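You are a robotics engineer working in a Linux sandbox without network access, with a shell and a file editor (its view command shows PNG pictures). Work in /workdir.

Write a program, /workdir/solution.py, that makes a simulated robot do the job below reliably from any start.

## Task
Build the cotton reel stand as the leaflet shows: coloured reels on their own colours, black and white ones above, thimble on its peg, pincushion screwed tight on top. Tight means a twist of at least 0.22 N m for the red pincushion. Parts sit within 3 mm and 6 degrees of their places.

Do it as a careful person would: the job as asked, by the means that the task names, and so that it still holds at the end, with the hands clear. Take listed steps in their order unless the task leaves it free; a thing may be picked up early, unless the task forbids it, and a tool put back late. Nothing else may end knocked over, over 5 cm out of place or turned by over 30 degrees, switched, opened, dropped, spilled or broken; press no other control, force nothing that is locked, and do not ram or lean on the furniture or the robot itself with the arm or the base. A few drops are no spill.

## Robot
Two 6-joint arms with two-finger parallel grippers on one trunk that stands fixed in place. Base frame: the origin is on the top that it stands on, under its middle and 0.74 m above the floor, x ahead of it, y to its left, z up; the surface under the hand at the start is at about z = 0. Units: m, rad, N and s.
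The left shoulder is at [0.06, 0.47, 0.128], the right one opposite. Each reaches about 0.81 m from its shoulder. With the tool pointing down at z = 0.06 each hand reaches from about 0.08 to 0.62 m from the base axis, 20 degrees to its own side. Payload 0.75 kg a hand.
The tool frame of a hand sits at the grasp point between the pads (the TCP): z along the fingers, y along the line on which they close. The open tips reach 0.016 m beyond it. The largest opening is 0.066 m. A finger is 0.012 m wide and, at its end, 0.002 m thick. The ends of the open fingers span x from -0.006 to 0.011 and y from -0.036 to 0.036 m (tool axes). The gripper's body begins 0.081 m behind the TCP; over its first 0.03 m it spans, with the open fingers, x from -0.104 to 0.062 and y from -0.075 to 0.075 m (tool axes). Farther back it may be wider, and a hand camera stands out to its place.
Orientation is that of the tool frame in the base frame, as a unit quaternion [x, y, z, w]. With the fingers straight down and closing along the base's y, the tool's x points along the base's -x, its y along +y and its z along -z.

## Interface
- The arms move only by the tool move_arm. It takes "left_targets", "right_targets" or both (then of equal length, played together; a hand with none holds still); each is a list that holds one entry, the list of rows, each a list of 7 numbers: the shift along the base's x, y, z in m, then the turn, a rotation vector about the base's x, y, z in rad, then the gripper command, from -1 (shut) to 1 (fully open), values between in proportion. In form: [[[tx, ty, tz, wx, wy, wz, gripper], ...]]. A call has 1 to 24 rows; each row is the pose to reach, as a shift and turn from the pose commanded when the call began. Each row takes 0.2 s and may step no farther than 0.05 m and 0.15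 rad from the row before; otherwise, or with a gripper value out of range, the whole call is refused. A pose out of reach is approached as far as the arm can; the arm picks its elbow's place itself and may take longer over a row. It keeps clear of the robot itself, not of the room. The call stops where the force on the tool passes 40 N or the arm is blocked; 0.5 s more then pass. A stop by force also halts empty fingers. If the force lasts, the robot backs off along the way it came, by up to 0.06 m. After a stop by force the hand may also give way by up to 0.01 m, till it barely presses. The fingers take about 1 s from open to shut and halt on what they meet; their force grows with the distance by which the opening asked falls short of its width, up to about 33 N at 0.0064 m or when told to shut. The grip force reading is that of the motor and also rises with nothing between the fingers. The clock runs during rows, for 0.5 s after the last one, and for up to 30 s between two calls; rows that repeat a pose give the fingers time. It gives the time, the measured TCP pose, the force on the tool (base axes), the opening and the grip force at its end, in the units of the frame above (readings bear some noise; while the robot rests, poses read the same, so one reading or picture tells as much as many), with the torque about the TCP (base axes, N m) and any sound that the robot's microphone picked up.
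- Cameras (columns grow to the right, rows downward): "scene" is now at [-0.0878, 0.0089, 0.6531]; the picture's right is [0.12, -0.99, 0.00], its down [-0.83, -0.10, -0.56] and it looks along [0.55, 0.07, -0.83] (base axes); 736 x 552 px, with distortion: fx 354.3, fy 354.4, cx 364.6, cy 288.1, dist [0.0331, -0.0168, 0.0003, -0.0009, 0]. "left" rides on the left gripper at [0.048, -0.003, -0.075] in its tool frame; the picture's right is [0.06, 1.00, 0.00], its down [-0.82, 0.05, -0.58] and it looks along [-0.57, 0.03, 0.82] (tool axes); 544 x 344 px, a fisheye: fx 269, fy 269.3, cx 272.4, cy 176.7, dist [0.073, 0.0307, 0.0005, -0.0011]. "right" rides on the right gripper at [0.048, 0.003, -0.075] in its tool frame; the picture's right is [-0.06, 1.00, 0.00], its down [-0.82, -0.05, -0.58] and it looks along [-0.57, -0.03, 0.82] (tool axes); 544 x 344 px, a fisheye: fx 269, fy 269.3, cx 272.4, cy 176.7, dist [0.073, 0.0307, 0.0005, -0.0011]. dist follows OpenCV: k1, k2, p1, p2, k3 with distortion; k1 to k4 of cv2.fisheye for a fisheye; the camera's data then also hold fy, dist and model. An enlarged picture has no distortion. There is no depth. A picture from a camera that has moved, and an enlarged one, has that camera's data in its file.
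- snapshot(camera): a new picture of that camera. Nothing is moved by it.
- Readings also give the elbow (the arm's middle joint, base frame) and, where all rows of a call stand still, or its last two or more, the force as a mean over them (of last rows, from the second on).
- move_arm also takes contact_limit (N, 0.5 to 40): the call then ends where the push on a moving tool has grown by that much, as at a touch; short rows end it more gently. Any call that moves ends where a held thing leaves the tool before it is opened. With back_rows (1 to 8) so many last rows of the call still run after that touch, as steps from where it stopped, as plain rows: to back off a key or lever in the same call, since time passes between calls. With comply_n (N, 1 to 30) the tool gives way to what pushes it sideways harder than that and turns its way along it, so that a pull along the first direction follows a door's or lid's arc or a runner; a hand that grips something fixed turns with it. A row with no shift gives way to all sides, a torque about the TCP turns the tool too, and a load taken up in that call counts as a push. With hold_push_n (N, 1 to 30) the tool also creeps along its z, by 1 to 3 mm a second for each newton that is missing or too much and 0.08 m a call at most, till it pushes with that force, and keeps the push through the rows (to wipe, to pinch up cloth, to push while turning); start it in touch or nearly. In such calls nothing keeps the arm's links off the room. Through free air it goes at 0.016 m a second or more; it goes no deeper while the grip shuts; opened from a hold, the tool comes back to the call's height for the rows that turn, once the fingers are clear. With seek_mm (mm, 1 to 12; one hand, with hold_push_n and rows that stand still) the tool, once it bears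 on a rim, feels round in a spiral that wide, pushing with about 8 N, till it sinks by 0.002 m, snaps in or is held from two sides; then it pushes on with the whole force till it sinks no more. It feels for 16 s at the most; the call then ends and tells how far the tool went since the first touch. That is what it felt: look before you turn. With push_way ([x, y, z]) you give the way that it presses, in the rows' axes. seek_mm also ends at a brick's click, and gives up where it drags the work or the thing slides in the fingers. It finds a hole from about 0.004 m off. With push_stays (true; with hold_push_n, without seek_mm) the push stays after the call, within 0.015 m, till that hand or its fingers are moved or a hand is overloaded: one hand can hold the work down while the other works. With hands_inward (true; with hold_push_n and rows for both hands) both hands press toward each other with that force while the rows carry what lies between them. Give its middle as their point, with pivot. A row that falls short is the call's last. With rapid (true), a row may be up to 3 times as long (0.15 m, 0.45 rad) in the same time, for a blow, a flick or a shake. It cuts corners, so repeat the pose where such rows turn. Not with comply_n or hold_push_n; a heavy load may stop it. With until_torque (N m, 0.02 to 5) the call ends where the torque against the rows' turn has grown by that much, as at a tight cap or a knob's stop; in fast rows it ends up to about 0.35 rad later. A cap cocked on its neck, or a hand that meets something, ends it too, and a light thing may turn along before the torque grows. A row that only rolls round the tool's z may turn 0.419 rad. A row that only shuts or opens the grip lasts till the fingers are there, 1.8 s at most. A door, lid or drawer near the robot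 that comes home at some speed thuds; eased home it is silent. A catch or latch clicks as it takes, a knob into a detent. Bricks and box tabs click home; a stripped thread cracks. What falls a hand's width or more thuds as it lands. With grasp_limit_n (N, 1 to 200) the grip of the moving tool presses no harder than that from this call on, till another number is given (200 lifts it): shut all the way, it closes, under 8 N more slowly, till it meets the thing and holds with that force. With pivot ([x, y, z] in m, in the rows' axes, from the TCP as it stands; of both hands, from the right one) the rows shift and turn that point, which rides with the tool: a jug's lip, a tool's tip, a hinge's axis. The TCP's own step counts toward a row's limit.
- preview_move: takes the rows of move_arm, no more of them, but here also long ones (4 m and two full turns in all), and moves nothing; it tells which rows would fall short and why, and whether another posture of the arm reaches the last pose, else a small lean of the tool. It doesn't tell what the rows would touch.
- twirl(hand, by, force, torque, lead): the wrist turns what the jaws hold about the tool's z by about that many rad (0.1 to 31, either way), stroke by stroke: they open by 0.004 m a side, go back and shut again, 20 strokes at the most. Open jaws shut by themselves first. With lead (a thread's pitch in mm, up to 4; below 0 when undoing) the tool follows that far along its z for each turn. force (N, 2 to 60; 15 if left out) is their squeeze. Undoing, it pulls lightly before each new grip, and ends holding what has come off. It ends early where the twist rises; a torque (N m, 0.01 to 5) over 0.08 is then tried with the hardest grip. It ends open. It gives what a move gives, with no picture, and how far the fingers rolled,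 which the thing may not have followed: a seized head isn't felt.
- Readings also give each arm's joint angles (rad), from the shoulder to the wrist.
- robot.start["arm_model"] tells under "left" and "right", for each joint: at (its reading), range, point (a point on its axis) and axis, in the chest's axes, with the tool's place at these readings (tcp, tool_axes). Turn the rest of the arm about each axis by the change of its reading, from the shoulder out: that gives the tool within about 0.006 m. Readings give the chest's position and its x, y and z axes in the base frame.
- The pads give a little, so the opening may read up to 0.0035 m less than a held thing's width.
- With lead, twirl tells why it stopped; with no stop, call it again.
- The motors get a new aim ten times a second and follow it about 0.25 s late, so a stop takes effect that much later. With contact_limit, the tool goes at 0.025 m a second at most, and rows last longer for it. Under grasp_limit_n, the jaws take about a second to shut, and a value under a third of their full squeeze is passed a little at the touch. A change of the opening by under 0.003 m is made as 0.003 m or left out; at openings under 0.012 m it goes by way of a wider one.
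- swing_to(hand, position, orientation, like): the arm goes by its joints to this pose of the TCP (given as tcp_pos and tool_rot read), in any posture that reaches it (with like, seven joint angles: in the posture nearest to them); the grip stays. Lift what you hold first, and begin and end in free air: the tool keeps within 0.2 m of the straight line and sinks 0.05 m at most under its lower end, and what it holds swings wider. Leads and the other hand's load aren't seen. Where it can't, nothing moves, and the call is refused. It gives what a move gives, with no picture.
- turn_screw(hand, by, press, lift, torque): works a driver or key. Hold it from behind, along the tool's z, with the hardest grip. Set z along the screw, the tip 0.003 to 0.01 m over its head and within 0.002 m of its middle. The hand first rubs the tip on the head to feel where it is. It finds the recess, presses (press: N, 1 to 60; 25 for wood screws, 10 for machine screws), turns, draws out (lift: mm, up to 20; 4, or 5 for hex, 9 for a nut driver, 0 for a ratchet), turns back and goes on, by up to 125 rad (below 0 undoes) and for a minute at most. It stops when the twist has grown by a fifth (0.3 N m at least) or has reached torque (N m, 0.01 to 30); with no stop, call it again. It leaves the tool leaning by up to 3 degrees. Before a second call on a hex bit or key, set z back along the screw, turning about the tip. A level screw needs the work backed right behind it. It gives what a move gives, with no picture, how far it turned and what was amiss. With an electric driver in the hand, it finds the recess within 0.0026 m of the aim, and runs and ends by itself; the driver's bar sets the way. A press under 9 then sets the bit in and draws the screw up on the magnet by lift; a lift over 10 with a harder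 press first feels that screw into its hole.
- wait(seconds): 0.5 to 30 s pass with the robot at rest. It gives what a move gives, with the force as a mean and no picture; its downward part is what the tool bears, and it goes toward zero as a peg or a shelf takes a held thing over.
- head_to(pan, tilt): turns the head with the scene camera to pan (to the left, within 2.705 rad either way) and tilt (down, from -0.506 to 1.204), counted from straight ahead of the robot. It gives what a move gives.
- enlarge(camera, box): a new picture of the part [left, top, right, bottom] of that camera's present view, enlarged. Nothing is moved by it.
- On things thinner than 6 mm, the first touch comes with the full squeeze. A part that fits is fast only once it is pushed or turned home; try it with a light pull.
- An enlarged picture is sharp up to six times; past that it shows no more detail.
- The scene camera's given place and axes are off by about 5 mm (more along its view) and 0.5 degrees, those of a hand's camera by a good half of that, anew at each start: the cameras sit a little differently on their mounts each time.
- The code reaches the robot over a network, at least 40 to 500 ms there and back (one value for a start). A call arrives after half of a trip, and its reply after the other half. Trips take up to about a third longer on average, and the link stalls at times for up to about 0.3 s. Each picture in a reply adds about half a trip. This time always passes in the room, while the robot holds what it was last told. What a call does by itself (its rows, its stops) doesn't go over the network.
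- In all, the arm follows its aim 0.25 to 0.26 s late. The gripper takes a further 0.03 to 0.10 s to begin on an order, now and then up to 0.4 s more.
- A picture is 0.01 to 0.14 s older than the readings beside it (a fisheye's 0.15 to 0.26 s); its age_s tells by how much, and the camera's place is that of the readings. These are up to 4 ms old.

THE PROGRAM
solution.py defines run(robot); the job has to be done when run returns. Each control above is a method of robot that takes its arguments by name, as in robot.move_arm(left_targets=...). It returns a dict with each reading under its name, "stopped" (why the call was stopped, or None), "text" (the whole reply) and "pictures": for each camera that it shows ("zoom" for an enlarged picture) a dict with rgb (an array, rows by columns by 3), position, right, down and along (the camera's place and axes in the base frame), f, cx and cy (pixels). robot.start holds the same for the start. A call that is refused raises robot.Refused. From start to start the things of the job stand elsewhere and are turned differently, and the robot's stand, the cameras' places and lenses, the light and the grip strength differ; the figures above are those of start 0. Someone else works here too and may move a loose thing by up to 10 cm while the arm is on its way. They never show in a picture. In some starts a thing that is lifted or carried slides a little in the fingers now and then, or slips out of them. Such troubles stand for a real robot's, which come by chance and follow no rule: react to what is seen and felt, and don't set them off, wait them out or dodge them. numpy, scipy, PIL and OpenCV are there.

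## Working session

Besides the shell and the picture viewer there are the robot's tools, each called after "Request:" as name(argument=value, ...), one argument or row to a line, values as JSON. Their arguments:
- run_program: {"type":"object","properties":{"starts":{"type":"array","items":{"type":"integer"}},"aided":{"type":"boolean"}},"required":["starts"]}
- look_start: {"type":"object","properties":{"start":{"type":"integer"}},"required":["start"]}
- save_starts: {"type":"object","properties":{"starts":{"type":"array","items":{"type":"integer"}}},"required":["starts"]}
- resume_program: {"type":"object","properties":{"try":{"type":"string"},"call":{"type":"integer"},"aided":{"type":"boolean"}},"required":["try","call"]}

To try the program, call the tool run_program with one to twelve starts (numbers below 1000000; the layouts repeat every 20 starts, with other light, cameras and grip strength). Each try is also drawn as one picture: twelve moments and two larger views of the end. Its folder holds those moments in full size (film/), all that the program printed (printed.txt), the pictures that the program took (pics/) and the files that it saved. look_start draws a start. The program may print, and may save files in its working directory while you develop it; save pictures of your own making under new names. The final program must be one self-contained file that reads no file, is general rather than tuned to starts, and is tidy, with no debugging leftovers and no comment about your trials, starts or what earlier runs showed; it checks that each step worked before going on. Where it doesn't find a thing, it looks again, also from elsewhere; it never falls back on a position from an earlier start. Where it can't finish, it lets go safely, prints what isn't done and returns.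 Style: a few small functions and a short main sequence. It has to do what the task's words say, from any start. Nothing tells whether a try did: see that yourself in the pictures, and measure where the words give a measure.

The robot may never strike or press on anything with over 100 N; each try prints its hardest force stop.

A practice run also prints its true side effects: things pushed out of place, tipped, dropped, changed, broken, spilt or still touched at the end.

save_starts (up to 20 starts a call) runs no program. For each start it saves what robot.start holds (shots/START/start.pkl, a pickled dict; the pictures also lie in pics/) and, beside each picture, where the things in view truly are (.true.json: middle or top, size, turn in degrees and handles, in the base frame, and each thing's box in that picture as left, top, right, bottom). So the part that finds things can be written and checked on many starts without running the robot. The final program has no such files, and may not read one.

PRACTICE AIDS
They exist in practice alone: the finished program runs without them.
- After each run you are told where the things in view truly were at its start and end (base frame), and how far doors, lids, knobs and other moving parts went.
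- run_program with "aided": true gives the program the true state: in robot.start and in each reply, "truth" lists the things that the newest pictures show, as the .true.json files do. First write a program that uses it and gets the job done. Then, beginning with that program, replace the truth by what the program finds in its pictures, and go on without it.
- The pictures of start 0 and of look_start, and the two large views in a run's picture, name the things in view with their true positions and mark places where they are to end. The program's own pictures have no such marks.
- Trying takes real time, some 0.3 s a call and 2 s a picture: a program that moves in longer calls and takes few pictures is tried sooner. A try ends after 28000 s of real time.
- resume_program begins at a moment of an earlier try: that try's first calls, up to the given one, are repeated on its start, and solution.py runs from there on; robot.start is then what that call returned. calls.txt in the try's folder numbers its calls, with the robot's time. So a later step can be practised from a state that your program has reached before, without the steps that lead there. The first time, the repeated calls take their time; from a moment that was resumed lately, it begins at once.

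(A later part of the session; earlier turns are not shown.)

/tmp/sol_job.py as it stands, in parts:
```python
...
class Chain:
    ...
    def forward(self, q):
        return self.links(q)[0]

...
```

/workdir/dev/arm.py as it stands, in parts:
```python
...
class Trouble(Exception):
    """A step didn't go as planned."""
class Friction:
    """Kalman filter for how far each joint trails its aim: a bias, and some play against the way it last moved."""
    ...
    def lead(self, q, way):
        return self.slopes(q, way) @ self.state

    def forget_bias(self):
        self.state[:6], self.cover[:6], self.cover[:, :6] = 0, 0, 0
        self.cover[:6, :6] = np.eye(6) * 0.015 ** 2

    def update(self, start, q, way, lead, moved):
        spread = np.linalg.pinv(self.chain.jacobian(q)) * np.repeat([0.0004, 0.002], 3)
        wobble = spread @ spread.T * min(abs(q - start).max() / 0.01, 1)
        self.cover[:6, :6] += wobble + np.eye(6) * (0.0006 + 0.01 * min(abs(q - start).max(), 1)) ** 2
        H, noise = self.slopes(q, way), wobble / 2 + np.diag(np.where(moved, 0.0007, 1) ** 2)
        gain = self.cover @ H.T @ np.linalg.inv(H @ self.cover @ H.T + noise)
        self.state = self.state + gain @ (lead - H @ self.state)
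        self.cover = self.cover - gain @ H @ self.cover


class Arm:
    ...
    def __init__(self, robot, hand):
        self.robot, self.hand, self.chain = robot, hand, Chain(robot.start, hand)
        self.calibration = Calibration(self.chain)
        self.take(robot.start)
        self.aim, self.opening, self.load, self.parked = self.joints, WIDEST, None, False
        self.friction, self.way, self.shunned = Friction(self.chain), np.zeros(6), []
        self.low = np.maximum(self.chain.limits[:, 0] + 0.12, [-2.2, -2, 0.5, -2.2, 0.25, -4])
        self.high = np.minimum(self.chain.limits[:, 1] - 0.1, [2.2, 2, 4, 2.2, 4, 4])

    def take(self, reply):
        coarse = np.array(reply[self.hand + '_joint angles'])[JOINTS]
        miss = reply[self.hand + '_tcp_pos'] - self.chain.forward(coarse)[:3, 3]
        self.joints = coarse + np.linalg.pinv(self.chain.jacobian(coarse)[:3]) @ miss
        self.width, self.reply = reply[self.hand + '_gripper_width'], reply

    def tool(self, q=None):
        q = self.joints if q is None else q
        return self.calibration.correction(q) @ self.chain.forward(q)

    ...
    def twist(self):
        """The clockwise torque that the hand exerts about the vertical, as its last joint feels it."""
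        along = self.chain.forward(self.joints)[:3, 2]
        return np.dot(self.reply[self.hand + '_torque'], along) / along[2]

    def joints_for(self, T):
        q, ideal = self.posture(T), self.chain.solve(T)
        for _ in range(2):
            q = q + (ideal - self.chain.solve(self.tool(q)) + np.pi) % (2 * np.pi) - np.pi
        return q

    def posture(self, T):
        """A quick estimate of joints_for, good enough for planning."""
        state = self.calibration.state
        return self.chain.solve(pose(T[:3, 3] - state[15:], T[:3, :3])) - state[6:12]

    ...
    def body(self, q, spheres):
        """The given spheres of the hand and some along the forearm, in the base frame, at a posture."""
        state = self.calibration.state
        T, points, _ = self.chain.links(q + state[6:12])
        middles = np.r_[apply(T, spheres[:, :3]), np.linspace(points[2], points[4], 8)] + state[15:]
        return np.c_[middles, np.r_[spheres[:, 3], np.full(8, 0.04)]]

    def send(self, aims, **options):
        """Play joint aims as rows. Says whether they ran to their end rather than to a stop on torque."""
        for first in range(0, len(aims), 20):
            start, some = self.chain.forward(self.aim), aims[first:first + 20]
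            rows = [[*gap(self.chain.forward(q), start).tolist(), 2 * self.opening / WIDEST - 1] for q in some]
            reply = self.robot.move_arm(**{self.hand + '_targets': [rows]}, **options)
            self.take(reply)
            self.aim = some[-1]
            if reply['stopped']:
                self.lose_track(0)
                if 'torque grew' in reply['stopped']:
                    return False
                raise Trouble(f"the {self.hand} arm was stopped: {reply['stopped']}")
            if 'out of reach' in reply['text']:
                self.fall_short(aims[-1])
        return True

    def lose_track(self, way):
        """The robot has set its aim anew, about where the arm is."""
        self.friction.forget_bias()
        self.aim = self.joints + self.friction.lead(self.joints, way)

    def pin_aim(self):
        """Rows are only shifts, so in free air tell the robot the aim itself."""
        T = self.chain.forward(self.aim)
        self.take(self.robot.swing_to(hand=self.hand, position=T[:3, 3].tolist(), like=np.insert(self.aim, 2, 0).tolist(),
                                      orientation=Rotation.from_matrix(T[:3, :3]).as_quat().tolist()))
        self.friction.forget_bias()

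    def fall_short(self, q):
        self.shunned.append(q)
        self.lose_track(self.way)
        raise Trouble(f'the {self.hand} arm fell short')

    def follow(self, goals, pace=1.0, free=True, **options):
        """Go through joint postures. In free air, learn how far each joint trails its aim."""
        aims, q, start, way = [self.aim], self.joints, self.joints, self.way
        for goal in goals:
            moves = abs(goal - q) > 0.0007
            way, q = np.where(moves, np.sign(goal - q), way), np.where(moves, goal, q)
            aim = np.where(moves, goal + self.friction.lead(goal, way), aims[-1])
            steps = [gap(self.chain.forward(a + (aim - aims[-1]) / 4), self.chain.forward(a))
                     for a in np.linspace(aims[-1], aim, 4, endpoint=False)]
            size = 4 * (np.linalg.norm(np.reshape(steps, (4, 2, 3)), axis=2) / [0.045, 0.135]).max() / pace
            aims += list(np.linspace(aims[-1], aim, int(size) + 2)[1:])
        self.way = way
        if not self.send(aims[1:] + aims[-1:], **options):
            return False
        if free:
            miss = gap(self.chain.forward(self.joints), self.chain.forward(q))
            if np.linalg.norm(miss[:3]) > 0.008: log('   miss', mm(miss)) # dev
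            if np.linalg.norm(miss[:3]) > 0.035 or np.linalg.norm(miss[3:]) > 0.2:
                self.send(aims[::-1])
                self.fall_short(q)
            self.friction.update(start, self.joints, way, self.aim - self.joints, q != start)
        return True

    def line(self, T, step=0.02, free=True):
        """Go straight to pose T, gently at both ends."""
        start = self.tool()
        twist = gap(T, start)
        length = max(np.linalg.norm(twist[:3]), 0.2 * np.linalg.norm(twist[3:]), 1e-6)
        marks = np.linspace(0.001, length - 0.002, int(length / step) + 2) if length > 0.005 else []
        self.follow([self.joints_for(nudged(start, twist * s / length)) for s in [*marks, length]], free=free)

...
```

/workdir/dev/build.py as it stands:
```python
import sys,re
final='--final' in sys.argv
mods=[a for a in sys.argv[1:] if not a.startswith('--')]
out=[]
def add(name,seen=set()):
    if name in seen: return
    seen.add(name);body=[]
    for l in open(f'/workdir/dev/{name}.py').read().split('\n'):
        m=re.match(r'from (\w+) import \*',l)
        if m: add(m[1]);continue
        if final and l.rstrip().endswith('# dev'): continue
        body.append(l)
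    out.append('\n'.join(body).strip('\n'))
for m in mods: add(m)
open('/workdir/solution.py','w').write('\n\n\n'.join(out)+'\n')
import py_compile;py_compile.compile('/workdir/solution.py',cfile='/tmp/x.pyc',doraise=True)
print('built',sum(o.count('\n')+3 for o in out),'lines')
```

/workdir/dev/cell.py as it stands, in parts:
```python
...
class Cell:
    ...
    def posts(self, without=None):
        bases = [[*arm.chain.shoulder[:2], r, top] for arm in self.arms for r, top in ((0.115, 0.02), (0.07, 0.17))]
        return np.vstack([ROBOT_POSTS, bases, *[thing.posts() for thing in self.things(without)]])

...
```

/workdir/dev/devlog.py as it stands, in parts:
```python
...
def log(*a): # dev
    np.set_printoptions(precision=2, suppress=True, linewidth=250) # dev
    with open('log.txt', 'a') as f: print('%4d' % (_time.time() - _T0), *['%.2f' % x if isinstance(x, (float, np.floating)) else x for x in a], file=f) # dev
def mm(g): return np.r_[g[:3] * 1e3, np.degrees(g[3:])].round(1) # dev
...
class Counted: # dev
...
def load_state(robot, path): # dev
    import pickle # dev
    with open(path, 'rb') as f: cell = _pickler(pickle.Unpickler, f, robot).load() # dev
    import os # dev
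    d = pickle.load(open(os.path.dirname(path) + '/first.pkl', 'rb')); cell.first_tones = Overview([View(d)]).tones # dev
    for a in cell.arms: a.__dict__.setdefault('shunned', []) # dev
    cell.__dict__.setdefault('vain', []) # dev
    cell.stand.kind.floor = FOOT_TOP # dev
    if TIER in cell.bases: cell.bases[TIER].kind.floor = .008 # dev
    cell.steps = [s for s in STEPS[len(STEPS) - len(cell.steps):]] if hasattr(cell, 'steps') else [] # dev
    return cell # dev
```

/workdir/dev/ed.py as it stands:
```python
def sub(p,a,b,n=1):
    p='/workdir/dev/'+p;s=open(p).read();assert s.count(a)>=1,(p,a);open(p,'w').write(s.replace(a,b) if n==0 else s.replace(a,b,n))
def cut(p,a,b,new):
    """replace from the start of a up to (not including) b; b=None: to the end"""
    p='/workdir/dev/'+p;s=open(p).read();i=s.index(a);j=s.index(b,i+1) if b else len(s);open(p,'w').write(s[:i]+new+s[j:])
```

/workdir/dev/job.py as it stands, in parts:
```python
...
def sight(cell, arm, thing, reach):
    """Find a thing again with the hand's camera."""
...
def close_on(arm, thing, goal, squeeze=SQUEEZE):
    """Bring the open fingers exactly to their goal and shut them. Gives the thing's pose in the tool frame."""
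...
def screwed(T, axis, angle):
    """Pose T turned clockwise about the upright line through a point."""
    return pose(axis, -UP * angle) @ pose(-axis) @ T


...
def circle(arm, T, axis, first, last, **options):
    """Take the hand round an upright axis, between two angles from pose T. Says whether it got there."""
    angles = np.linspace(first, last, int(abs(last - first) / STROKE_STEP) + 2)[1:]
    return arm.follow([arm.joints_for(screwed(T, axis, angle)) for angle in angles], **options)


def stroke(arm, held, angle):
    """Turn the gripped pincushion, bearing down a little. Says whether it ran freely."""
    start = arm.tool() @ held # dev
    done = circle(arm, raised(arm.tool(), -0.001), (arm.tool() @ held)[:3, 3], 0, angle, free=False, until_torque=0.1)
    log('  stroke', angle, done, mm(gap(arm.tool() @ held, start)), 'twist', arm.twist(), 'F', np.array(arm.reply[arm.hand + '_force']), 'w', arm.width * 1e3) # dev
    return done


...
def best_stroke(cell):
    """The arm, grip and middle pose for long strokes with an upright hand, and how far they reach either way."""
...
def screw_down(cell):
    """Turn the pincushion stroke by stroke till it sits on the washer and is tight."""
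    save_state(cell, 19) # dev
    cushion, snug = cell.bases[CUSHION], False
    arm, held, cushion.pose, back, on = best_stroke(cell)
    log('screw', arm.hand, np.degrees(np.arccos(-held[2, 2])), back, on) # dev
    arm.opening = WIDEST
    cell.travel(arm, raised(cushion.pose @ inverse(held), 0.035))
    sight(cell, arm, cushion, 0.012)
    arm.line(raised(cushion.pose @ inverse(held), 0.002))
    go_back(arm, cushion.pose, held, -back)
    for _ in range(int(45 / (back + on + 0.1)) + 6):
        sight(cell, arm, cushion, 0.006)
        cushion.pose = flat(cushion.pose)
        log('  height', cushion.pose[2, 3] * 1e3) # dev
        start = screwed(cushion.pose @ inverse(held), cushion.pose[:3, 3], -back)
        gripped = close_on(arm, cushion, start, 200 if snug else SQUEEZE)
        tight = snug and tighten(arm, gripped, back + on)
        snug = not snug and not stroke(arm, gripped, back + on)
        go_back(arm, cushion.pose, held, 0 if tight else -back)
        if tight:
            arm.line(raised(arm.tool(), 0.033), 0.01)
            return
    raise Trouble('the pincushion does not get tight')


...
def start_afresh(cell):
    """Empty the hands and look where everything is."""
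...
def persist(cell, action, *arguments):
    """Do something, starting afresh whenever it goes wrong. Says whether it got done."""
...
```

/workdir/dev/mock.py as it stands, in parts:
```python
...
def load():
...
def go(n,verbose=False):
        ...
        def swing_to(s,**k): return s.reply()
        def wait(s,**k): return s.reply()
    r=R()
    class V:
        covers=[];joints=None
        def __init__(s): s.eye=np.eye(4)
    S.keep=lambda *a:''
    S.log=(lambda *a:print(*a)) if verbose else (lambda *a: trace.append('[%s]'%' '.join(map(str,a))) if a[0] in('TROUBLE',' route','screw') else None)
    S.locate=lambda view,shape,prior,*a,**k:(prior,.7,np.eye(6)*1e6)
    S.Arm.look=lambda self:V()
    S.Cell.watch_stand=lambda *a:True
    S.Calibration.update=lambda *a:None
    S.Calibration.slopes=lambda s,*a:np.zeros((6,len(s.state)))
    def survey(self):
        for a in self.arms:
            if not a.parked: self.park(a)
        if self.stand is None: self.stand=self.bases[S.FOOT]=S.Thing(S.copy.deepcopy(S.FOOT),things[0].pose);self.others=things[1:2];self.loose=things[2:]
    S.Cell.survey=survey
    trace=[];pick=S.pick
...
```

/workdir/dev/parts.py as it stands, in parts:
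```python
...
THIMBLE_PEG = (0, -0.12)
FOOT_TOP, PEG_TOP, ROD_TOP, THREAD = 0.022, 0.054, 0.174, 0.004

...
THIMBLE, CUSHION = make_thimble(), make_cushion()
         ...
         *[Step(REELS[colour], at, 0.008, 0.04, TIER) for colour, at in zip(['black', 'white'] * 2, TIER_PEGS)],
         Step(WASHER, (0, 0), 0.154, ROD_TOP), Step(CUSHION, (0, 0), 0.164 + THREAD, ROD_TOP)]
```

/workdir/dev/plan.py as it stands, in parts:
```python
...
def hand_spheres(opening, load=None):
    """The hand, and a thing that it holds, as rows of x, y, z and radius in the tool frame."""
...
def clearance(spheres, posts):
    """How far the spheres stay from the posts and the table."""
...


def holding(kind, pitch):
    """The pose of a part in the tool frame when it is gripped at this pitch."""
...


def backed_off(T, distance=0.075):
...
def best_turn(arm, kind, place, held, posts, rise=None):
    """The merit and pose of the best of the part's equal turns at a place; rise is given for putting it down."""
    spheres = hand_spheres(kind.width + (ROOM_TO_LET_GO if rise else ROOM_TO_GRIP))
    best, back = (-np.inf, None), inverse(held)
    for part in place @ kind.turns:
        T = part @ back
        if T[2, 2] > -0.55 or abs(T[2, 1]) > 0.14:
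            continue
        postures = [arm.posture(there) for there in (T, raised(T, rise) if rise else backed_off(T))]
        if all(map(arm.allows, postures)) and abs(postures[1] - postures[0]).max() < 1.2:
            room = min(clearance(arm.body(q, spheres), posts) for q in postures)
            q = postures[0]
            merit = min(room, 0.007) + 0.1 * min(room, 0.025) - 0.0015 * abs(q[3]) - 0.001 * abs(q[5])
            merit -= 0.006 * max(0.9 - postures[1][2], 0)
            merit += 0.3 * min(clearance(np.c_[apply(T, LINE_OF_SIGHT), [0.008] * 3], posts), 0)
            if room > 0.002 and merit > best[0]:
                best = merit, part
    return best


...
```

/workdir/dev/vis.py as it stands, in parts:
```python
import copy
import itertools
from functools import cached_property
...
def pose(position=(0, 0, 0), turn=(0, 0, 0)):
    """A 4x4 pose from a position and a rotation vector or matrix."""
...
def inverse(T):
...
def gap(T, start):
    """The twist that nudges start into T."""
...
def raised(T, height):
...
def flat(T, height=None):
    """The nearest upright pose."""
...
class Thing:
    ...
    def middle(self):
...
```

View /tmp/m.jpg

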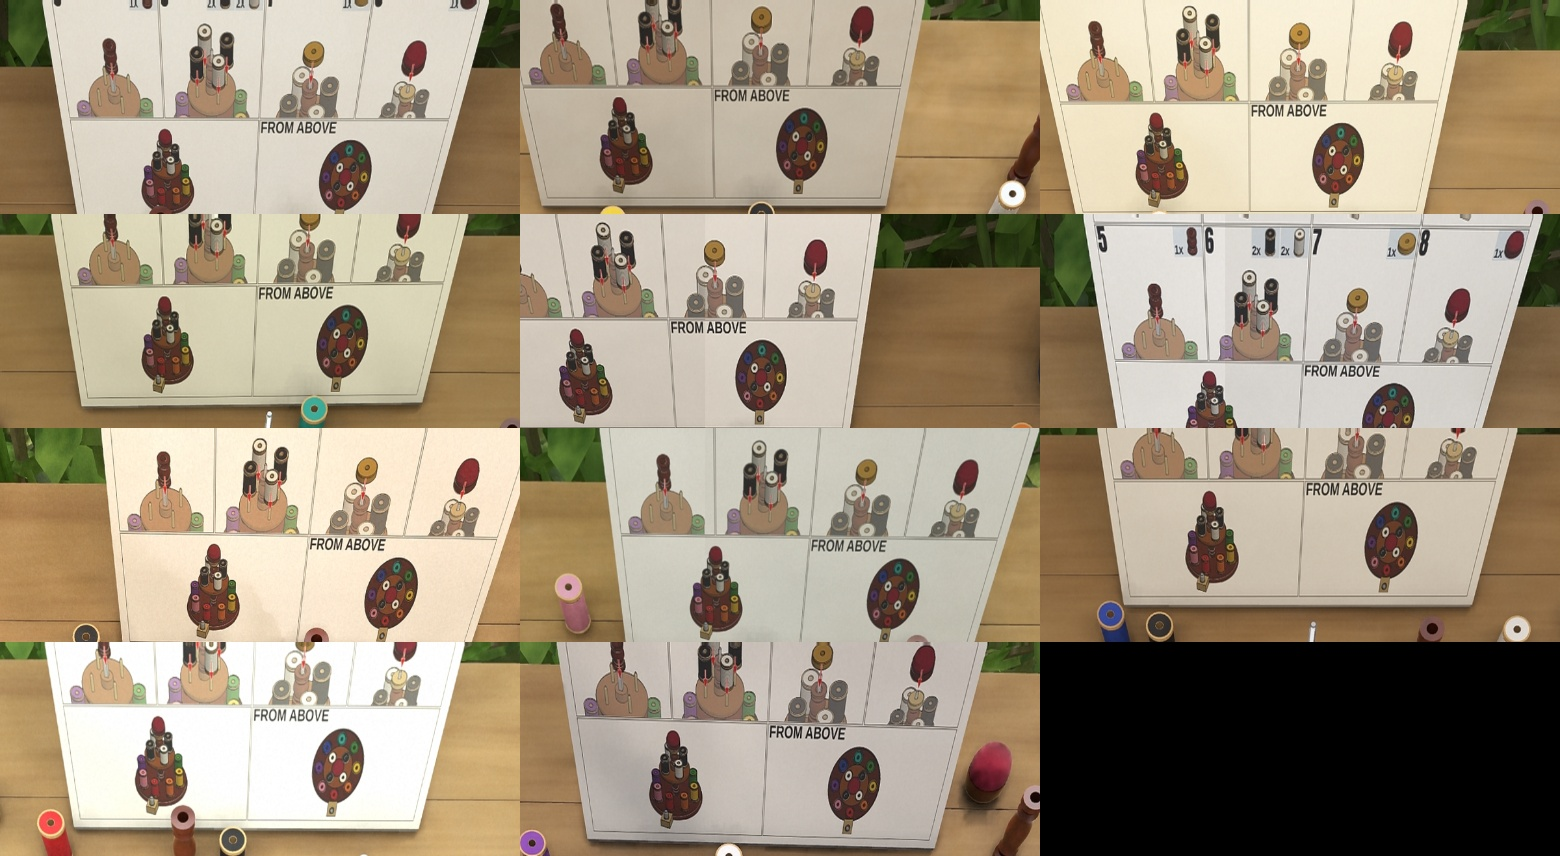

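```bash
cd /workdir && cat > dev/x_stroke.py <<'E'
from job import *
def run(robot):
    robot = Counted(robot)
    cell = load_state(robot, '/workdir/runs/022_start22/state19.pkl')
    for arm in cell.arms: arm.pin_aim()
    screw_down(cell)
    cushion = cell.bases[CUSHION]
    arm, held, cushion.pose, back, on = best_stroke(cell)
    def reads():
        out = []
        for k in range(3):
            arm.take(robot.wait(seconds=1.0)); out.append(arm.twist())
        for k in range(2):
            arm.send([arm.aim] * 5); out.append(arm.twist())
        return np.array(out)
    sight(cell, arm, cushion, 0.006)
    cushion.pose = flat(cushion.pose)
    mid = raised(cushion.pose @ inverse(held), 0.002)
    arm.line(mid)
    for a, b in ((0, .3), (.3, 0), (0, .3)):
        circle(arm, mid, cushion.pose[:3, 3], a, b); log('free', a, b, reads())
    gripped = close_on(arm, cushion, screwed(cushion.pose @ inverse(held), cushion.pose[:3, 3], .3), 200)
    start = arm.tool()
    for angle in np.arange(0.04, 0.9, 0.035):
        arm.follow([arm.joints_for(screwed(start, (start @ gripped)[:3, 3], -angle))], free=False)
        t = arm.twist(); arm.take(robot.wait(seconds=1.0))
        log('  undo', angle, t, arm.twist(), mm(gap(arm.tool(), start)), 'w', arm.width * 1e3)
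E
python3 dev/build.py x_stroke
```

```text
built 1737 lines
```

Request:
resume_program(
  try="022_start22",
  call=461,
)

```text
start 22: the program ran to its end; ended at 1199 s after 188 calls; force stops 0; side effects: reel cushion is still touched; picture: runs/027_start22/film.png
truly, at the start (base frame, m): reel stand foot middle [0.346, 0.005, 0.087], turned 7.0 degrees; red cotton reel middle [0.592, 0.328, 0.021], turned 7.0 degrees; orange cotton reel middle [0.127, -0.17, 0.021], turned 154.0 degrees; yellow cotton reel middle [0.49, 0.13, 0.021], turned -1.0 degrees; green cotton reel middle [0.252, 0.347, 0.021], turned -109.0 degrees; teal cotton reel middle [0.464, -0.298, 0.021], turned -110.0 degrees; blue cotton reel middle [0.199, 0.118, 0.021], turned 24.0 degrees; purple cotton reel middle [0.43, 0.311, 0.021], turned 84.0 degrees; pink cotton reel middle [0.186, 0.219, 0.021], turned -171.0 degrees; white cotton reel middle [0.523, -0.331, 0.021], turned 64.0 degrees; black cotton reel middle [0.373, 0.304, 0.021], turned -128.0 degrees; white cotton reel middle [0.417, 0.207, 0.021], turned -114.0 degrees; black cotton reel middle [0.496, -0.041, 0.021], turned -166.0 degrees; silver thimble middle [0.303, 0.266, 0.012], turned -94.0 degrees; long turned pillar middle [0.584, -0.36, 0.034], turned -15.0 degrees; round tier middle [0.319, -0.415, 0.02], turned -7.0 degrees
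truly, at the end (base frame, m): reel stand foot middle [0.354, 0.02, 0.087], turned 15.0 degrees; red cotton reel middle [0.367, -0.032, 0.043], turned -24.0 degrees; orange cotton reel middle [0.413, 0.003, 0.043], turned 150.0 degrees; yellow cotton reel middle [0.42, 0.057, 0.043], turned -57.0 degrees; green cotton reel middle [0.386, 0.103, 0.043], turned -119.0 degrees; teal cotton reel middle [0.33, 0.11, 0.043], turned -95.0 degrees; blue cotton reel middle [0.285, 0.076, 0.043], turned 39.0 degrees; purple cotton reel middle [0.277, 0.02, 0.043], turned 39.0 degrees; pink cotton reel middle [0.311, -0.024, 0.043], turned -125.0 degrees; white cotton reel middle [0.381, 0.021, 0.121], turned 172.0 degrees; black cotton reel middle [0.368, 0.071, 0.121], turned 176.0 degrees; white cotton reel middle [0.317, 0.058, 0.121], turned -124.0 degrees; black cotton reel middle [0.331, 0.007, 0.121], turned -134.0 degrees; silver thimble middle [0.38, -0.076, 0.034], turned -93.0 degrees; long turned pillar middle [0.35, 0.038, 0.056], turned 43.0 degrees; round tier middle [0.349, 0.039, 0.11], turned 105.0 degrees
```

```bash
cd /workdir && grep -v height runs/027_start22/log.txt | cut -c1-130 | head -80
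```

```text
   1 == step 19 call 2
   1 screw left 5.00 2.09 2.20
   6    miss [ -0.3  -2.7 -13.4   1.2   0.9  -0.2]
   7 sight pincushion left 0.34 [ 1.1 -0.6 -1.7  0.   0.   0. ] k001
  11 sight pincushion left 0.42 [-0.9  0.8  0.4  0.  -0.  -0. ] k002
  15   at [ 0.3 -0.6  0.2  0.2  0.3  0.2] width 46.60 23.80
  74   stroke 4.29 True [ -1.2  -0.9  -0.8   0.1  -0.  114.5] twist 0.02 F [-4.1  6.9  0. ] w 46.20
  81 sight pincushion left 0.42 [ 0.1 -0.4 -0.2  0.  -0.   0. ] k003
  86   at [ 0.2  1.4 -0.9 -0.1  0.4  0.5] width 45.50 23.00
 148   stroke 4.29 True [ -1.6  -0.6  -1.1   0.4   0.  114.3] twist 0.01 F [-8.6 11.2  0.6] w 45.50
 156 sight pincushion left 0.44 [-1.   0.8 -1.  -0.   0.  -0. ] k004
 161   at [ 1.   1.2 -2.2  0.3  0.   0.2] width 46.20 22.60
 229   stroke 4.29 True [ -1.8  -0.5  -1.3   0.2  -0.1 114.2] twist -0.01 F [-6.7  7.1  0.3] w 45.60
 238 sight pincushion left 0.42 [ 0.   0.4 -0.8  0.   0.   0. ] k005
 243   at [ 1.   1.4  2.6  0.  -0.4  0.1] width 46.10 23.50
 313 STOP 41 move_arm stopped in row 13 (left hand): the torque grew by the amount asked; the commanded pose is now the measured o
 313   stroke 4.29 False [ -1.3  -1.4  -0.8   0.3  -0.4 163.3] twist -0.12 F [ 1.6 -2.2  2.1] w 45.60
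 320    miss [  0.3  -2.2 -11.    3.1   2.4   0.3]
 321 sight pincushion left 0.42 [ 0.3 -0.5 -0.7  0.  -0.   0. ] k006
 330   at [-0.2  0.9  8.2 -1.5 -0.6  0.1] width 46.70 31.20
 336   creep 0.04 0.01 [ 0.   0.1 -0.  -0.1 -0.1 -2. ] w 46.70
 341   creep 0.08 0.04 [ 0.   0.1 -0.  -0.1  0.  -3.9] w 46.70
 347   creep 0.11 0.05 [-0.   0.2  0.  -0.3 -0.1 -6.2] w 46.70
 352   creep 0.15 0.05 [-0.   0.2 -0.1 -0.1 -0.2 -7.8] w 46.70
 358   creep 0.18 0.07 [  0.1   0.1  -0.2  -0.1  -0.2 -10. ] w 46.70
 364   creep 0.22 0.05 [  0.1   0.1  -0.2  -0.1  -0.2 -11.6] w 46.70
 369   creep 0.25 0.02 [  0.2   0.1  -0.3   0.   -0.1 -13.6] w 46.70
 375   creep 0.29 0.05 [ -0.1   0.4  -0.1  -0.3  -0.4 -15.9] w 46.70
 381   creep 0.32 0.09 [  0.1   0.3  -0.3  -0.2  -0.3 -17.6] w 46.70
 386   creep 0.36 0.04 [  0.    0.2  -0.3   0.1  -0.4 -19.6] w 46.70
 391   creep 0.39 0.07 [  0.1   0.1  -0.3   0.1  -0.4 -21.8] w 46.70
 397   creep 0.43 0.00 [  0.1   0.1  -0.3   0.2  -0.4 -23.8] w 46.70
 402   creep 0.46 0.06 [ -0.2   0.5  -0.1  -0.1  -0.7 -26. ] w 46.70
 408   creep 0.50 0.09 [ -0.    0.2  -0.5   0.1  -0.5 -28.1] w 46.70
 413   creep 0.53 0.05 [ -0.    0.2  -0.4   0.2  -0.5 -29.5] w 46.70
 418   creep 0.57 0.02 [  0.1   0.1  -0.4   0.4  -0.6 -32.2] w 46.70
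 424   creep 0.60 0.08 [  0.1   0.1  -0.4   0.3  -0.5 -33.9] w 46.70
 430   creep 0.64 0.07 [  0.1  -0.   -0.4   0.4  -0.4 -35.7] w 46.70
 436   creep 0.67 0.03 [ -0.5   0.7  -0.    0.3  -1.  -38.1] w 46.70
 442   creep 0.71 0.05 [ -0.3   0.4  -0.3   0.3  -1.  -40.1] w 46.70
 447   creep 0.74 0.04 [ -0.2   0.3  -0.5   0.4  -0.9 -41.8] w 46.70
 453   creep 0.78 0.09 [ -0.1   0.2  -0.6   0.5  -0.8 -44. ] w 46.70
 458   creep 0.81 0.07 [ -0.1   0.3  -0.6   0.5  -1.  -46.1] w 46.70
 463   creep 0.85 0.07 [ -0.    0.2  -0.6   0.6  -1.  -47.8] w 46.70
 470   creep 0.88 0.08 [ -0.    0.1  -0.6   0.8  -0.9 -50.1] w 46.70
 474 sight pincushion left 0.42 [-0.7  1.2 -0.1 -0.  -0.  -0. ] k007
 480   at [ 0.7  0.5 -1.9  0.2  0.   0.3] width 46.60 23.40
 553   stroke 4.29 True [  4.3   6.4  -2.2  -1.7   1.4 115.8] twist 0.01 F [-7.8 15.2  0.2] w 45.60
 561 sight pincushion left 0.33 [ 5.8  6.5 -0.1  0.  -0.   0. ] k008
 568   at [ 0.6  0.5 -1.7 -0.1  0.   0. ] width 45.70 23.10
 633 STOP 89 move_arm stopped in row 8 (left hand): the torque grew by the amount asked; the commanded pose is now the measured on
 633   stroke 4.29 False [   2.     3.9   -1.7    3.7   -3.9 -166.7] twist -0.22 F [-1.4  3.3 -0.6] w 45.80
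 667 sight pincushion left 0.41 [ 1.9  4.4 -0.6  0.  -0.   0. ] k009
 677   at [-0.2 -0.7 -1.  -1.1 -0.3 -0.1] width 46.80 31.10
 683   creep 0.04 0.18 [-0.1  0.2 -0.2 -0.4 -0.2 -1.2] w 46.90
 689   creep 0.08 0.23 [-0.1  0.3 -0.3 -0.4 -0.2 -2.6] w 46.90
 696   creep 0.11 0.27 [-0.2  0.3 -0.2 -0.2 -0.2 -4.6] w 46.90
 702   creep 0.15 0.32 [-0.2  0.3 -0.2 -0.  -0.3 -6.5] w 46.90
 709   creep 0.18 0.37 [-0.1  0.3 -0.2  0.  -0.2 -8.1] w 46.90
 715   creep 0.22 0.26 [  0.1   1.1  -0.3  -0.3  -0.6 -10.6] w 46.90
 721   creep 0.25 0.34 [ -0.2   1.4  -0.4  -0.2  -0.4 -12.2] w 46.90
 727   creep 0.29 0.32 [  0.1   1.6  -0.4  -0.   -0.3 -14.3] w 46.80
 733   creep 0.32 0.25 [  0.3   1.8  -1.    0.1  -0.6 -16.8] w 46.60
 739   creep 0.36 0.20 [  0.7   2.3  -1.    0.2  -0.4 -18.7] w 46.40
 745   creep 0.39 0.09 [  0.5   1.8  -1.2   0.2  -0.3 -21.6] w 46.00
 751   creep 0.43 0.21 [  1.    2.   -1.    0.1  -0.6 -23.2] w 45.80
 758   creep 0.46 0.35 [  1.2   2.2  -1.    0.1  -0.7 -24.1] w 45.70
 765   creep 0.50 0.42 [  1.3   2.2  -1.    0.1  -0.7 -25.5] w 45.60
 785 sight pincushion left 0.42 [ 0.1 -0.2 -0.6  0.   0.   0. ] k010
 791 free 0 0.30 [ 0.   -0.03 -0.02 -0.01  0.01]
 796 free 0.30 0 [ 0.02 -0.01 -0.01 -0.02  0.02]
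 800 free 0 0.30 [ 0.    0.03  0.01  0.   -0.01]
 809   at [-1.1  0.2  3.7 -0.1 -0.1 -0.2] width 46.60 30.90
 825   undo 0.04 -0.34 -0.34 [ 0.   0.   0.  -0.   0.   0.2] w 46.60
 841   undo 0.08 -0.14 -0.13 [-0.   0.9 -0.1  0.3  0.   3.6] w 46.60
 858   undo 0.11 -0.30 -0.26 [-0.   0.8 -0.1  0.3 -0.   4.6] w 46.60
 874   undo 0.15 -0.19 -0.23 [-0.1  1.  -0.1  0.3  0.1  7. ] w 46.60
 888   undo 0.18 -0.24 -0.23 [-0.1  1.  -0.1  0.3  0.1  8.8] w 46.60
 903   undo 0.22 -0.18 -0.17 [-0.2  1.  -0.1  0.3  0.1 11.2] w 46.60
 921   undo 0.25 -0.31 -0.25 [-0.2  1.1 -0.   0.3 -0.1 12.8] w 46.10
```

```bash
cd /workdir && grep undo runs/027_start22/log.txt | cut -c1-100 | tail -19
```

```text
 921   undo 0.25 -0.31 -0.25 [-0.2  1.1 -0.   0.3 -0.1 12.8] w 46.10
 940   undo 0.29 -0.40 -0.33 [-0.2  1.  -0.2  0.3 -0.  14.1] w 46.10
 957   undo 0.32 -0.49 -0.37 [-0.2  0.9 -0.1  0.4 -0.1 16.1] w 46.10
 974   undo 0.36 -0.44 -0.32 [-0.3  0.9 -0.   0.4 -0.1 18.1] w 46.20
 990   undo 0.39 -0.47 -0.34 [-0.3  0.9 -0.   0.5 -0.2 20.2] w 46.20
1008   undo 0.43 -0.38 -0.33 [-0.4  0.9 -0.   0.4 -0.1 22. ] w 46.20
1026   undo 0.46 -0.37 -0.30 [-0.4  0.9 -0.   0.4 -0.1 24.2] w 46.20
1043   undo 0.50 -0.38 -0.36 [-0.4  0.9 -0.   0.5 -0.1 26.1] w 46.20
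1061   undo 0.53 -0.29 -0.27 [-0.9  0.9  0.1  0.5  0.  28.5] w 46.20
1080   undo 0.57 -0.27 -0.26 [-1.   0.9  0.1  0.5 -0.1 30.7] w 46.20
1098   undo 0.60 -0.31 -0.24 [-1.   0.9  0.1  0.5 -0.1 33. ] w 46.20
1116   undo 0.64 -0.24 -0.15 [-1.3  1.1  0.1  0.7 -0.3 35.1] w 46.20
1132   undo 0.67 -0.17 -0.15 [-1.3  1.1  0.1  0.7 -0.3 37.2] w 46.20
1148   undo 0.71 -0.14 -0.15 [-1.3  1.   0.1  0.7 -0.2 39.1] w 46.20
1162   undo 0.74 -0.10 -0.14 [-1.3  1.1  0.1  0.7 -0.2 41.5] w 46.10
1175   undo 0.78 -0.09 -0.08 [-1.4  1.4  0.2  0.9 -0.3 43.5] w 46.10
1189   undo 0.81 -0.09 -0.10 [-1.4  1.4  0.3  0.8 -0.2 45.4] w 46.10
1203   undo 0.85 -0.13 -0.07 [-1.7  1.5  0.3  0.9 -0.2 47.6] w 46.60
1216   undo 0.88 -0.08 -0.06 [-1.7  1.5  0.3  0.9 -0.2 49.5] w 46.60
```

```bash
cd /workdir/dev && python3 - <<'E'
from ed import *
cut('arm.py',"    def forget_bias","    def update(self, start","")
sub('arm.py',"self.friction, self.way, self.shunned = Friction(self.chain), np.zeros(6), []","self.friction, self.way, self.shunned, self.adrift = Friction(self.chain), np.zeros(6), [], True")
sub('arm.py',"""                self.lose_track(0)
""","""                self.aim, self.adrift = self.joints, True
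""")
cut('arm.py',"    def lose_track","    def follow",'''    def fall_short(self, q):
        self.shunned.append(q)
        self.aim, self.adrift = self.joints, True
        raise Trouble(f'the {self.hand} arm fell short')

    def pin_aim(self):
        """Rows are shifts from the robot's own aim. That isn't known at first or after a stop, so set it outright."""
        aim = self.joints + self.friction.lead(self.joints, 0)
        T = self.chain.forward(aim)
        with contextlib.suppress(self.robot.Refused):
            self.take(self.robot.swing_to(hand=self.hand, position=T[:3, 3].tolist(), like=np.insert(aim, 2, 0).tolist(),
                                          orientation=Rotation.from_matrix(T[:3, :3]).as_quat().tolist()))
            self.aim, self.adrift = aim, False
        log('  pin', self.adrift, mm(gap(self.chain.forward(self.joints), T))) # dev

''')
sub('arm.py',"""        aims, q, start, way = [self.aim]""","""        if free and self.adrift:
            self.pin_aim()
        aims, q, start, way = [self.aim]""")
sub('cell.py',"        arm.pin_aim()\n","")
sub('vis.py',"import copy\n","import contextlib\nimport copy\n")
sub('devlog.py',"a.__dict__.setdefault('shunned', [])","a.__dict__.setdefault('shunned', []); a.__dict__.setdefault('adrift', True)")
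sub('job.py',"until_torque=0.1)","until_torque=0.12)")
sub('job.py',"""        start = screwed(cushion.pose @ inverse(held), cushion.pose[:3, 3], -back)
""","""        snug = snug and cushion.pose[2, 3] < WASHER_TOP + 0.0015
        start = screwed(cushion.pose @ inverse(held), cushion.pose[:3, 3], -back)
""")
sub('parts.py',"FOOT_TOP, PEG_TOP, ROD_TOP, THREAD = 0.022, 0.054, 0.174, 0.004","FOOT_TOP, PEG_TOP, WASHER_TOP, ROD_TOP, THREAD = 0.022, 0.054, 0.164, 0.174, 0.004")
sub('parts.py',"0.164 + THREAD","WASHER_TOP + THREAD")
E
cat > x_res.py <<'E'
from job import *
def run(robot):
    robot = Counted(robot)
    cell = load_state(robot, '/workdir/runs/020_start12/state107.pkl')
    start_afresh(cell)
    log(persist(cell, fit_part, cell.steps[0]))
    log(persist(cell, fit_part, cell.steps[0]))
E
cd /workdir; grep -n "TROUBLE\|== step 107" runs/020_start12/log.txt | head -3; python3 dev/build.py job; python3 dev/mock.py 19 | cut -c1-300; python3 dev/build.py x_res
```

```text
163: 566 TROUBLE the pink reel did not stay call 262
164: 566 == step 107 call 262
170: 590 TROUBLE no pink reel was found call 277
built 1706 lines
Setback: the pincushion does not get tight.
Setback: the pincushion does not get tight.
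Setback: the pincushion does not get tight.
Setback: the pincushion does not get tight.
Setback: the pincushion does not get tight.
Setback: the pincushion does not get tight.
Setback: the pincushion does not get tight.
Setback: the pincushion does not get tight.
Not done: tightening the pincushion
19 cpu 37 robot 2327 calls 1051 thi:l20 lon:r28 yel:l20 gre:l20 tea:r20 blu:l20 pur:l20 pin:l10 red:l20 ora:r28 tie:r20 sho:l20 bla:l20 whi:l20 bla:l20 whi:r20 was:l20 pin:r20 [screw left 0.0 2.5300000000000002 2.5300000000000002] [TROUBLE Trouble('the pincushion does not get tight') call 416] [scre
built 1714 lines
```

Request:
resume_program(
  try="020_start12",
  call=262,
)

```text
start 12: the program ran to its end; ended at 871 s after 184 calls; force stops 0; side effects: none; picture: runs/028_start12/film.png
truly, at the start (base frame, m): reel stand foot middle [0.359, -0.05, 0.087], turned -91.0 degrees; red cotton reel middle [0.193, -0.031, 0.021], turned 106.0 degrees; orange cotton reel middle [0.217, -0.324, 0.021], turned 169.0 degrees; yellow cotton reel middle [0.128, -0.053, 0.021], turned -11.0 degrees; green cotton reel middle [0.449, 0.298, 0.021], turned -85.0 degrees; teal cotton reel middle [0.343, 0.105, 0.021], turned 51.0 degrees; blue cotton reel middle [0.519, 0.166, 0.021], turned -61.0 degrees; purple cotton reel middle [0.411, 0.085, 0.021], turned 175.0 degrees; pink cotton reel middle [0.249, 0.202, 0.021], turned -166.0 degrees; white cotton reel middle [0.502, -0.296, 0.021], turned 8.0 degrees; black cotton reel middle [0.124, 0.084, 0.021], turned 155.0 degrees; white cotton reel middle [0.333, 0.206, 0.021], turned -31.0 degrees; black cotton reel middle [0.507, 0.11, 0.021], turned 10.0 degrees; silver thimble middle [0.239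, 0.131, 0.012], turned -67.0 degrees; long turned pillar middle [0.478, -0.191, 0.034], turned -129.0 degrees; round tier middle [0.369, -0.259, 0.02], turned 174.0 degrees
truly, at the end (base frame, m): reel stand foot middle [0.359, -0.05, 0.087], turned -91.0 degrees; red cotton reel middle [0.193, -0.031, 0.021], turned 106.0 degrees; orange cotton reel middle [0.217, -0.324, 0.021], turned 169.0 degrees; yellow cotton reel middle [0.378, -0.123, 0.043], turned -39.0 degrees; green cotton reel middle [0.43, -0.103, 0.043], turned -154.0 degrees; teal cotton reel middle [0.452, -0.05, 0.043], turned 105.0 degrees; blue cotton reel middle [0.43, 0.003, 0.043], turned -99.0 degrees; purple cotton reel middle [0.379, 0.025, 0.043], turned 158.0 degrees; pink cotton reel middle [0.348, -0.025, 0.037], turned -150.0 degrees; white cotton reel middle [0.502, -0.296, 0.021], turned 8.0 degrees; black cotton reel middle [0.124, 0.084, 0.021], turned 155.0 degrees; white cotton reel middle [0.333, 0.206, 0.021], turned -31.0 degrees; black cotton reel middle [0.507, 0.11, 0.021], turned 10.0 degrees; silver thimble middle [0.258, -0.048, 0.034], turned -80.0 degrees; long turned pillar middle [0.378, -0.051, 0.056], turned -88.0 degrees; round tier middle [0.369, -0.259, 0.02], turned 174.0 degrees
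Setback: the pink reel cannot be brought to its place.
Setback: the pink reel cannot be brought to its place.
Setback: the pink reel cannot be brought to its place.
Setback: the pink reel cannot be brought to its place.
Setback: the pink reel cannot be brought to its place.
Setback: the pink reel cannot be brought to its place.
Setback: the pink reel cannot be brought to its place.
Setback: the pink reel cannot be brought to its place.
Setback: the pink reel cannot be brought to its place.
Setback: the pink reel cannot be brought to its place.
Setback: the pink reel cannot be brought to its place.
Setback: the pink reel cannot be brought to its place.
Setback: the pink reel cannot be brought to its place.
Setback: the pink reel cannot be brought to its place.
Setback: the pink reel cannot be brought to its place.
Setback: the pink reel cannot be brought to its place.
```

```bash
cd /workdir && ls runs/028_start12 | grep state | head -3; cp runs/020_start12/first.pkl runs/028_start12/; python3 dev/build.py job; sed -i "s/    S.Cell.watch_stand=/    S.WASHER_TOP=.17\n    S.Cell.watch_stand=/" dev/mock.py; cat > /tmp/s.py <<'E'
import sys;sys.path.insert(0,'/workdir/dev')
from st import *
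S=load();os.chdir('/tmp/tl');np.set_printoptions(precision=3,suppress=True,linewidth=200)
class R: n=0
c=S.load_state(R(),'/workdir/runs/028_start12/state107.pkl')
t=[t for t in c.loose if t.kind.name=='pink reel'][0];print(t.pose,t.middle())
k=t.kind;posts=c.posts()
for room in (.016,.008):
  sp=S.hand_spheres(k.width+room);out=[]
  for arm in c.arms:
    for pitch in list(range(-150,151,10)):
        held=S.holding(k,np.radians(pitch));best=None
        for part in t.pose@k.turns:
            T=part@S.inverse(held)
            if T[2,2]>-.5 or abs(T[2,1])>.5: continue
            qs=[arm.posture(x) for x in (T,S.backed_off(T))]
            if not all(map(arm.allows,qs)): continue
            r=[S.clearance(arm.body(q,sp),posts) for q in qs]
            if best is None or min(r)>best[0]: best=(min(r),r,T[2,1],T[2,2])
        if best and best[0]>-.006: print(room,arm.hand,pitch,np.array(best[1])*1e3,'%.2f %.2f'%best[2:])
E
python3 /tmp/s.py | head -50
```

```text
state07.pkl
state07_100.pkl
state07_112.pkl
built 1706 lines
[[ 0.006 -0.863 -0.506  0.359]
 [-0.01  -0.506  0.863 -0.036]
 [-1.    -0.    -0.011  0.038]
 [ 0.     0.     0.     1.   ]] [ 0.348 -0.018  0.037]
0.016 left -140 [ 1.609 40.517] -0.26 -0.61
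0.016 left -130 [ 1.357 42.697] -0.26 -0.73
0.016 left -120 [ 1.29  39.675] -0.26 -0.83
0.016 left -110 [-5.445 28.582] 0.26 -0.90
0.016 left -80 [ 1.3   35.614] 0.26 -0.95
0.016 left -70 [ 0.714 40.803] 0.26 -0.90
0.016 left -60 [ 0.323 43.848] 0.26 -0.83
0.016 left -50 [ 0.146 41.914] 0.26 -0.73
0.016 left -40 [ 0.192 39.959] 0.26 -0.61
0.016 left 40 [ 1.54  41.125] -0.26 -0.61
0.016 left 50 [ 1.29  42.932] -0.26 -0.73
0.016 left 60 [ 1.223 44.659] -0.26 -0.83
0.016 left 70 [-4.316 40.525] -0.50 -0.81
0.016 left 100 [ 1.368 29.625] 0.26 -0.95
0.016 left 110 [ 0.781 35.471] 0.26 -0.90
0.016 left 120 [ 0.39 40.45] 0.26 -0.83
0.016 left 130 [ 0.213 41.579] 0.26 -0.73
0.016 left 140 [-0.1   39.246] 0.26 -0.61
0.016 right -140 [-4.137 35.354] -0.50 -0.55
0.016 right -130 [ 1.374 42.767] -0.26 -0.73
0.016 right -120 [ 1.341 39.735] -0.26 -0.83
0.016 right -110 [ 1.482 33.792] -0.26 -0.90
0.016 right -100 [ 1.793 27.606] -0.26 -0.95
0.016 right -90 [-1.112 15.269] -0.26 -0.97
0.016 right -80 [ 1.448 35.546] 0.26 -0.95
0.016 right -70 [ 0.858 40.856] 0.26 -0.90
0.016 right -60 [ 0.457 43.948] 0.26 -0.83
0.016 right -50 [ 0.255 42.005] 0.26 -0.73
0.016 right -40 [-5.293 35.094] 0.50 -0.55
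0.016 right 40 [-4.205 36.177] -0.50 -0.55
0.016 right 50 [-4.392 38.155] -0.50 -0.66
0.016 right 60 [ 1.273 44.712] -0.26 -0.83
0.016 right 70 [ 1.414 39.782] -0.26 -0.90
0.016 right 80 [ 1.726 33.606] -0.26 -0.95
0.016 right 90 [ 2.196 21.256] -0.26 -0.97
0.016 right 100 [ 1.516 29.559] 0.26 -0.95
0.016 right 110 [ 0.926 35.417] 0.26 -0.90
0.016 right 120 [ 0.524 40.518] 0.26 -0.83
0.016 right 130 [ 0.323 41.668] 0.26 -0.73
0.016 right 140 [-5.226 34.155] 0.50 -0.55
0.008 left -140 [ 1.963 40.289] -0.26 -0.61
0.008 left -130 [ 1.75 42.48] -0.26 -0.73
0.008 left -120 [ 2.078 39.018] -0.26 -0.83
0.008 left -110 [-3.2   28.582] 0.26 -0.90
0.008 left -100 [-4.904 30.006] -0.50 -0.85
0.008 left -80 [ 2.312 35.459] 0.26 -0.95
```

```bash
cd /workdir/dev && python3 - <<'E'
from ed import *
sub('plan.py',"abs(T[2, 1]) > 0.14","abs(T[2, 1]) > 0.27")
sub('plan.py',"if room > 0.002 and","if room > (0.002 if rise else 0.001) and")
sub('plan.py',"- 0.001 * abs(q[5])\n","- 0.001 * abs(q[5]) - 0.01 * abs(T[2, 1])\n")
E
cd /workdir; python3 dev/build.py job; LIE=.4 python3 dev/mock.py 19 | cut -c1-400; python3 dev/build.py x_res
```

```text
built 1706 lines
The stand is built and the pincushion is tight.
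19 cpu 35 robot 841 calls 381 thi:l20 lon:r28 yel:l-44 yel:r20 gre:l44 tea:r20 blu:l20 pur:l44 pin:l10 red:l20 ora:r28 tie:r20 sho:l20 bla:l20 whi:l20 bla:l20 whi:r20 was:l20 pin:r20 [screw left 0.0 2.5300000000000002 2.5300000000000002]
built 1714 lines
```

Request:
resume_program(
  try="020_start12",
  call=262,
)

```text
start 12: the program ran to its end; ended at 749 s after 137 calls; force stops 0; side effects: none; picture: runs/029_start12/film.png
truly, at the start (base frame, m): reel stand foot middle [0.359, -0.05, 0.087], turned -91.0 degrees; red cotton reel middle [0.193, -0.031, 0.021], turned 106.0 degrees; orange cotton reel middle [0.217, -0.324, 0.021], turned 169.0 degrees; yellow cotton reel middle [0.128, -0.053, 0.021], turned -11.0 degrees; green cotton reel middle [0.449, 0.298, 0.021], turned -85.0 degrees; teal cotton reel middle [0.343, 0.105, 0.021], turned 51.0 degrees; blue cotton reel middle [0.519, 0.166, 0.021], turned -61.0 degrees; purple cotton reel middle [0.411, 0.085, 0.021], turned 175.0 degrees; pink cotton reel middle [0.249, 0.202, 0.021], turned -166.0 degrees; white cotton reel middle [0.502, -0.296, 0.021], turned 8.0 degrees; black cotton reel middle [0.124, 0.084, 0.021], turned 155.0 degrees; white cotton reel middle [0.333, 0.206, 0.021], turned -31.0 degrees; black cotton reel middle [0.507, 0.11, 0.021], turned 10.0 degrees; silver thimble middle [0.239, 0.131, 0.012], turned -67.0 degrees; long turned pillar middle [0.478, -0.191, 0.034], turned -129.0 degrees; round tier middle [0.369, -0.259, 0.02], turned 174.0 degrees
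truly, at the end (base frame, m): reel stand foot middle [0.357, -0.048, 0.087], turned -91.0 degrees; red cotton reel middle [0.303, -0.046, 0.043], turned 91.0 degrees; orange cotton reel middle [0.217, -0.324, 0.021], turned 169.0 degrees; yellow cotton reel middle [0.376, -0.121, 0.043], turned -39.0 degrees; green cotton reel middle [0.428, -0.101, 0.043], turned -155.0 degrees; teal cotton reel middle [0.451, -0.048, 0.043], turned 105.0 degrees; blue cotton reel middle [0.429, 0.004, 0.043], turned -99.0 degrees; purple cotton reel middle [0.378, 0.027, 0.043], turned 161.0 degrees; pink cotton reel middle [0.325, 0.005, 0.043], turned -136.0 degrees; white cotton reel middle [0.502, -0.296, 0.021], turned 8.0 degrees; black cotton reel middle [0.124, 0.084, 0.021], turned 155.0 degrees; white cotton reel middle [0.333, 0.206, 0.021], turned -31.0 degrees; black cotton reel middle [0.507, 0.11, 0.021], turned 10.0 degrees; silver thimble middle [0.257, -0.045, 0.034], turned -80.0 degrees; long turned pillar middle [0.377, -0.049, 0.056], turned -88.0 degrees; round tier middle [0.369, -0.259, 0.02], turned 174.0 degrees
Setback: the pink reel is held askew.
Setback: the right arm was stopped: stopped in row 2 (right hand): the held thing left the tool; the commanded pose is now the measured one.
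```

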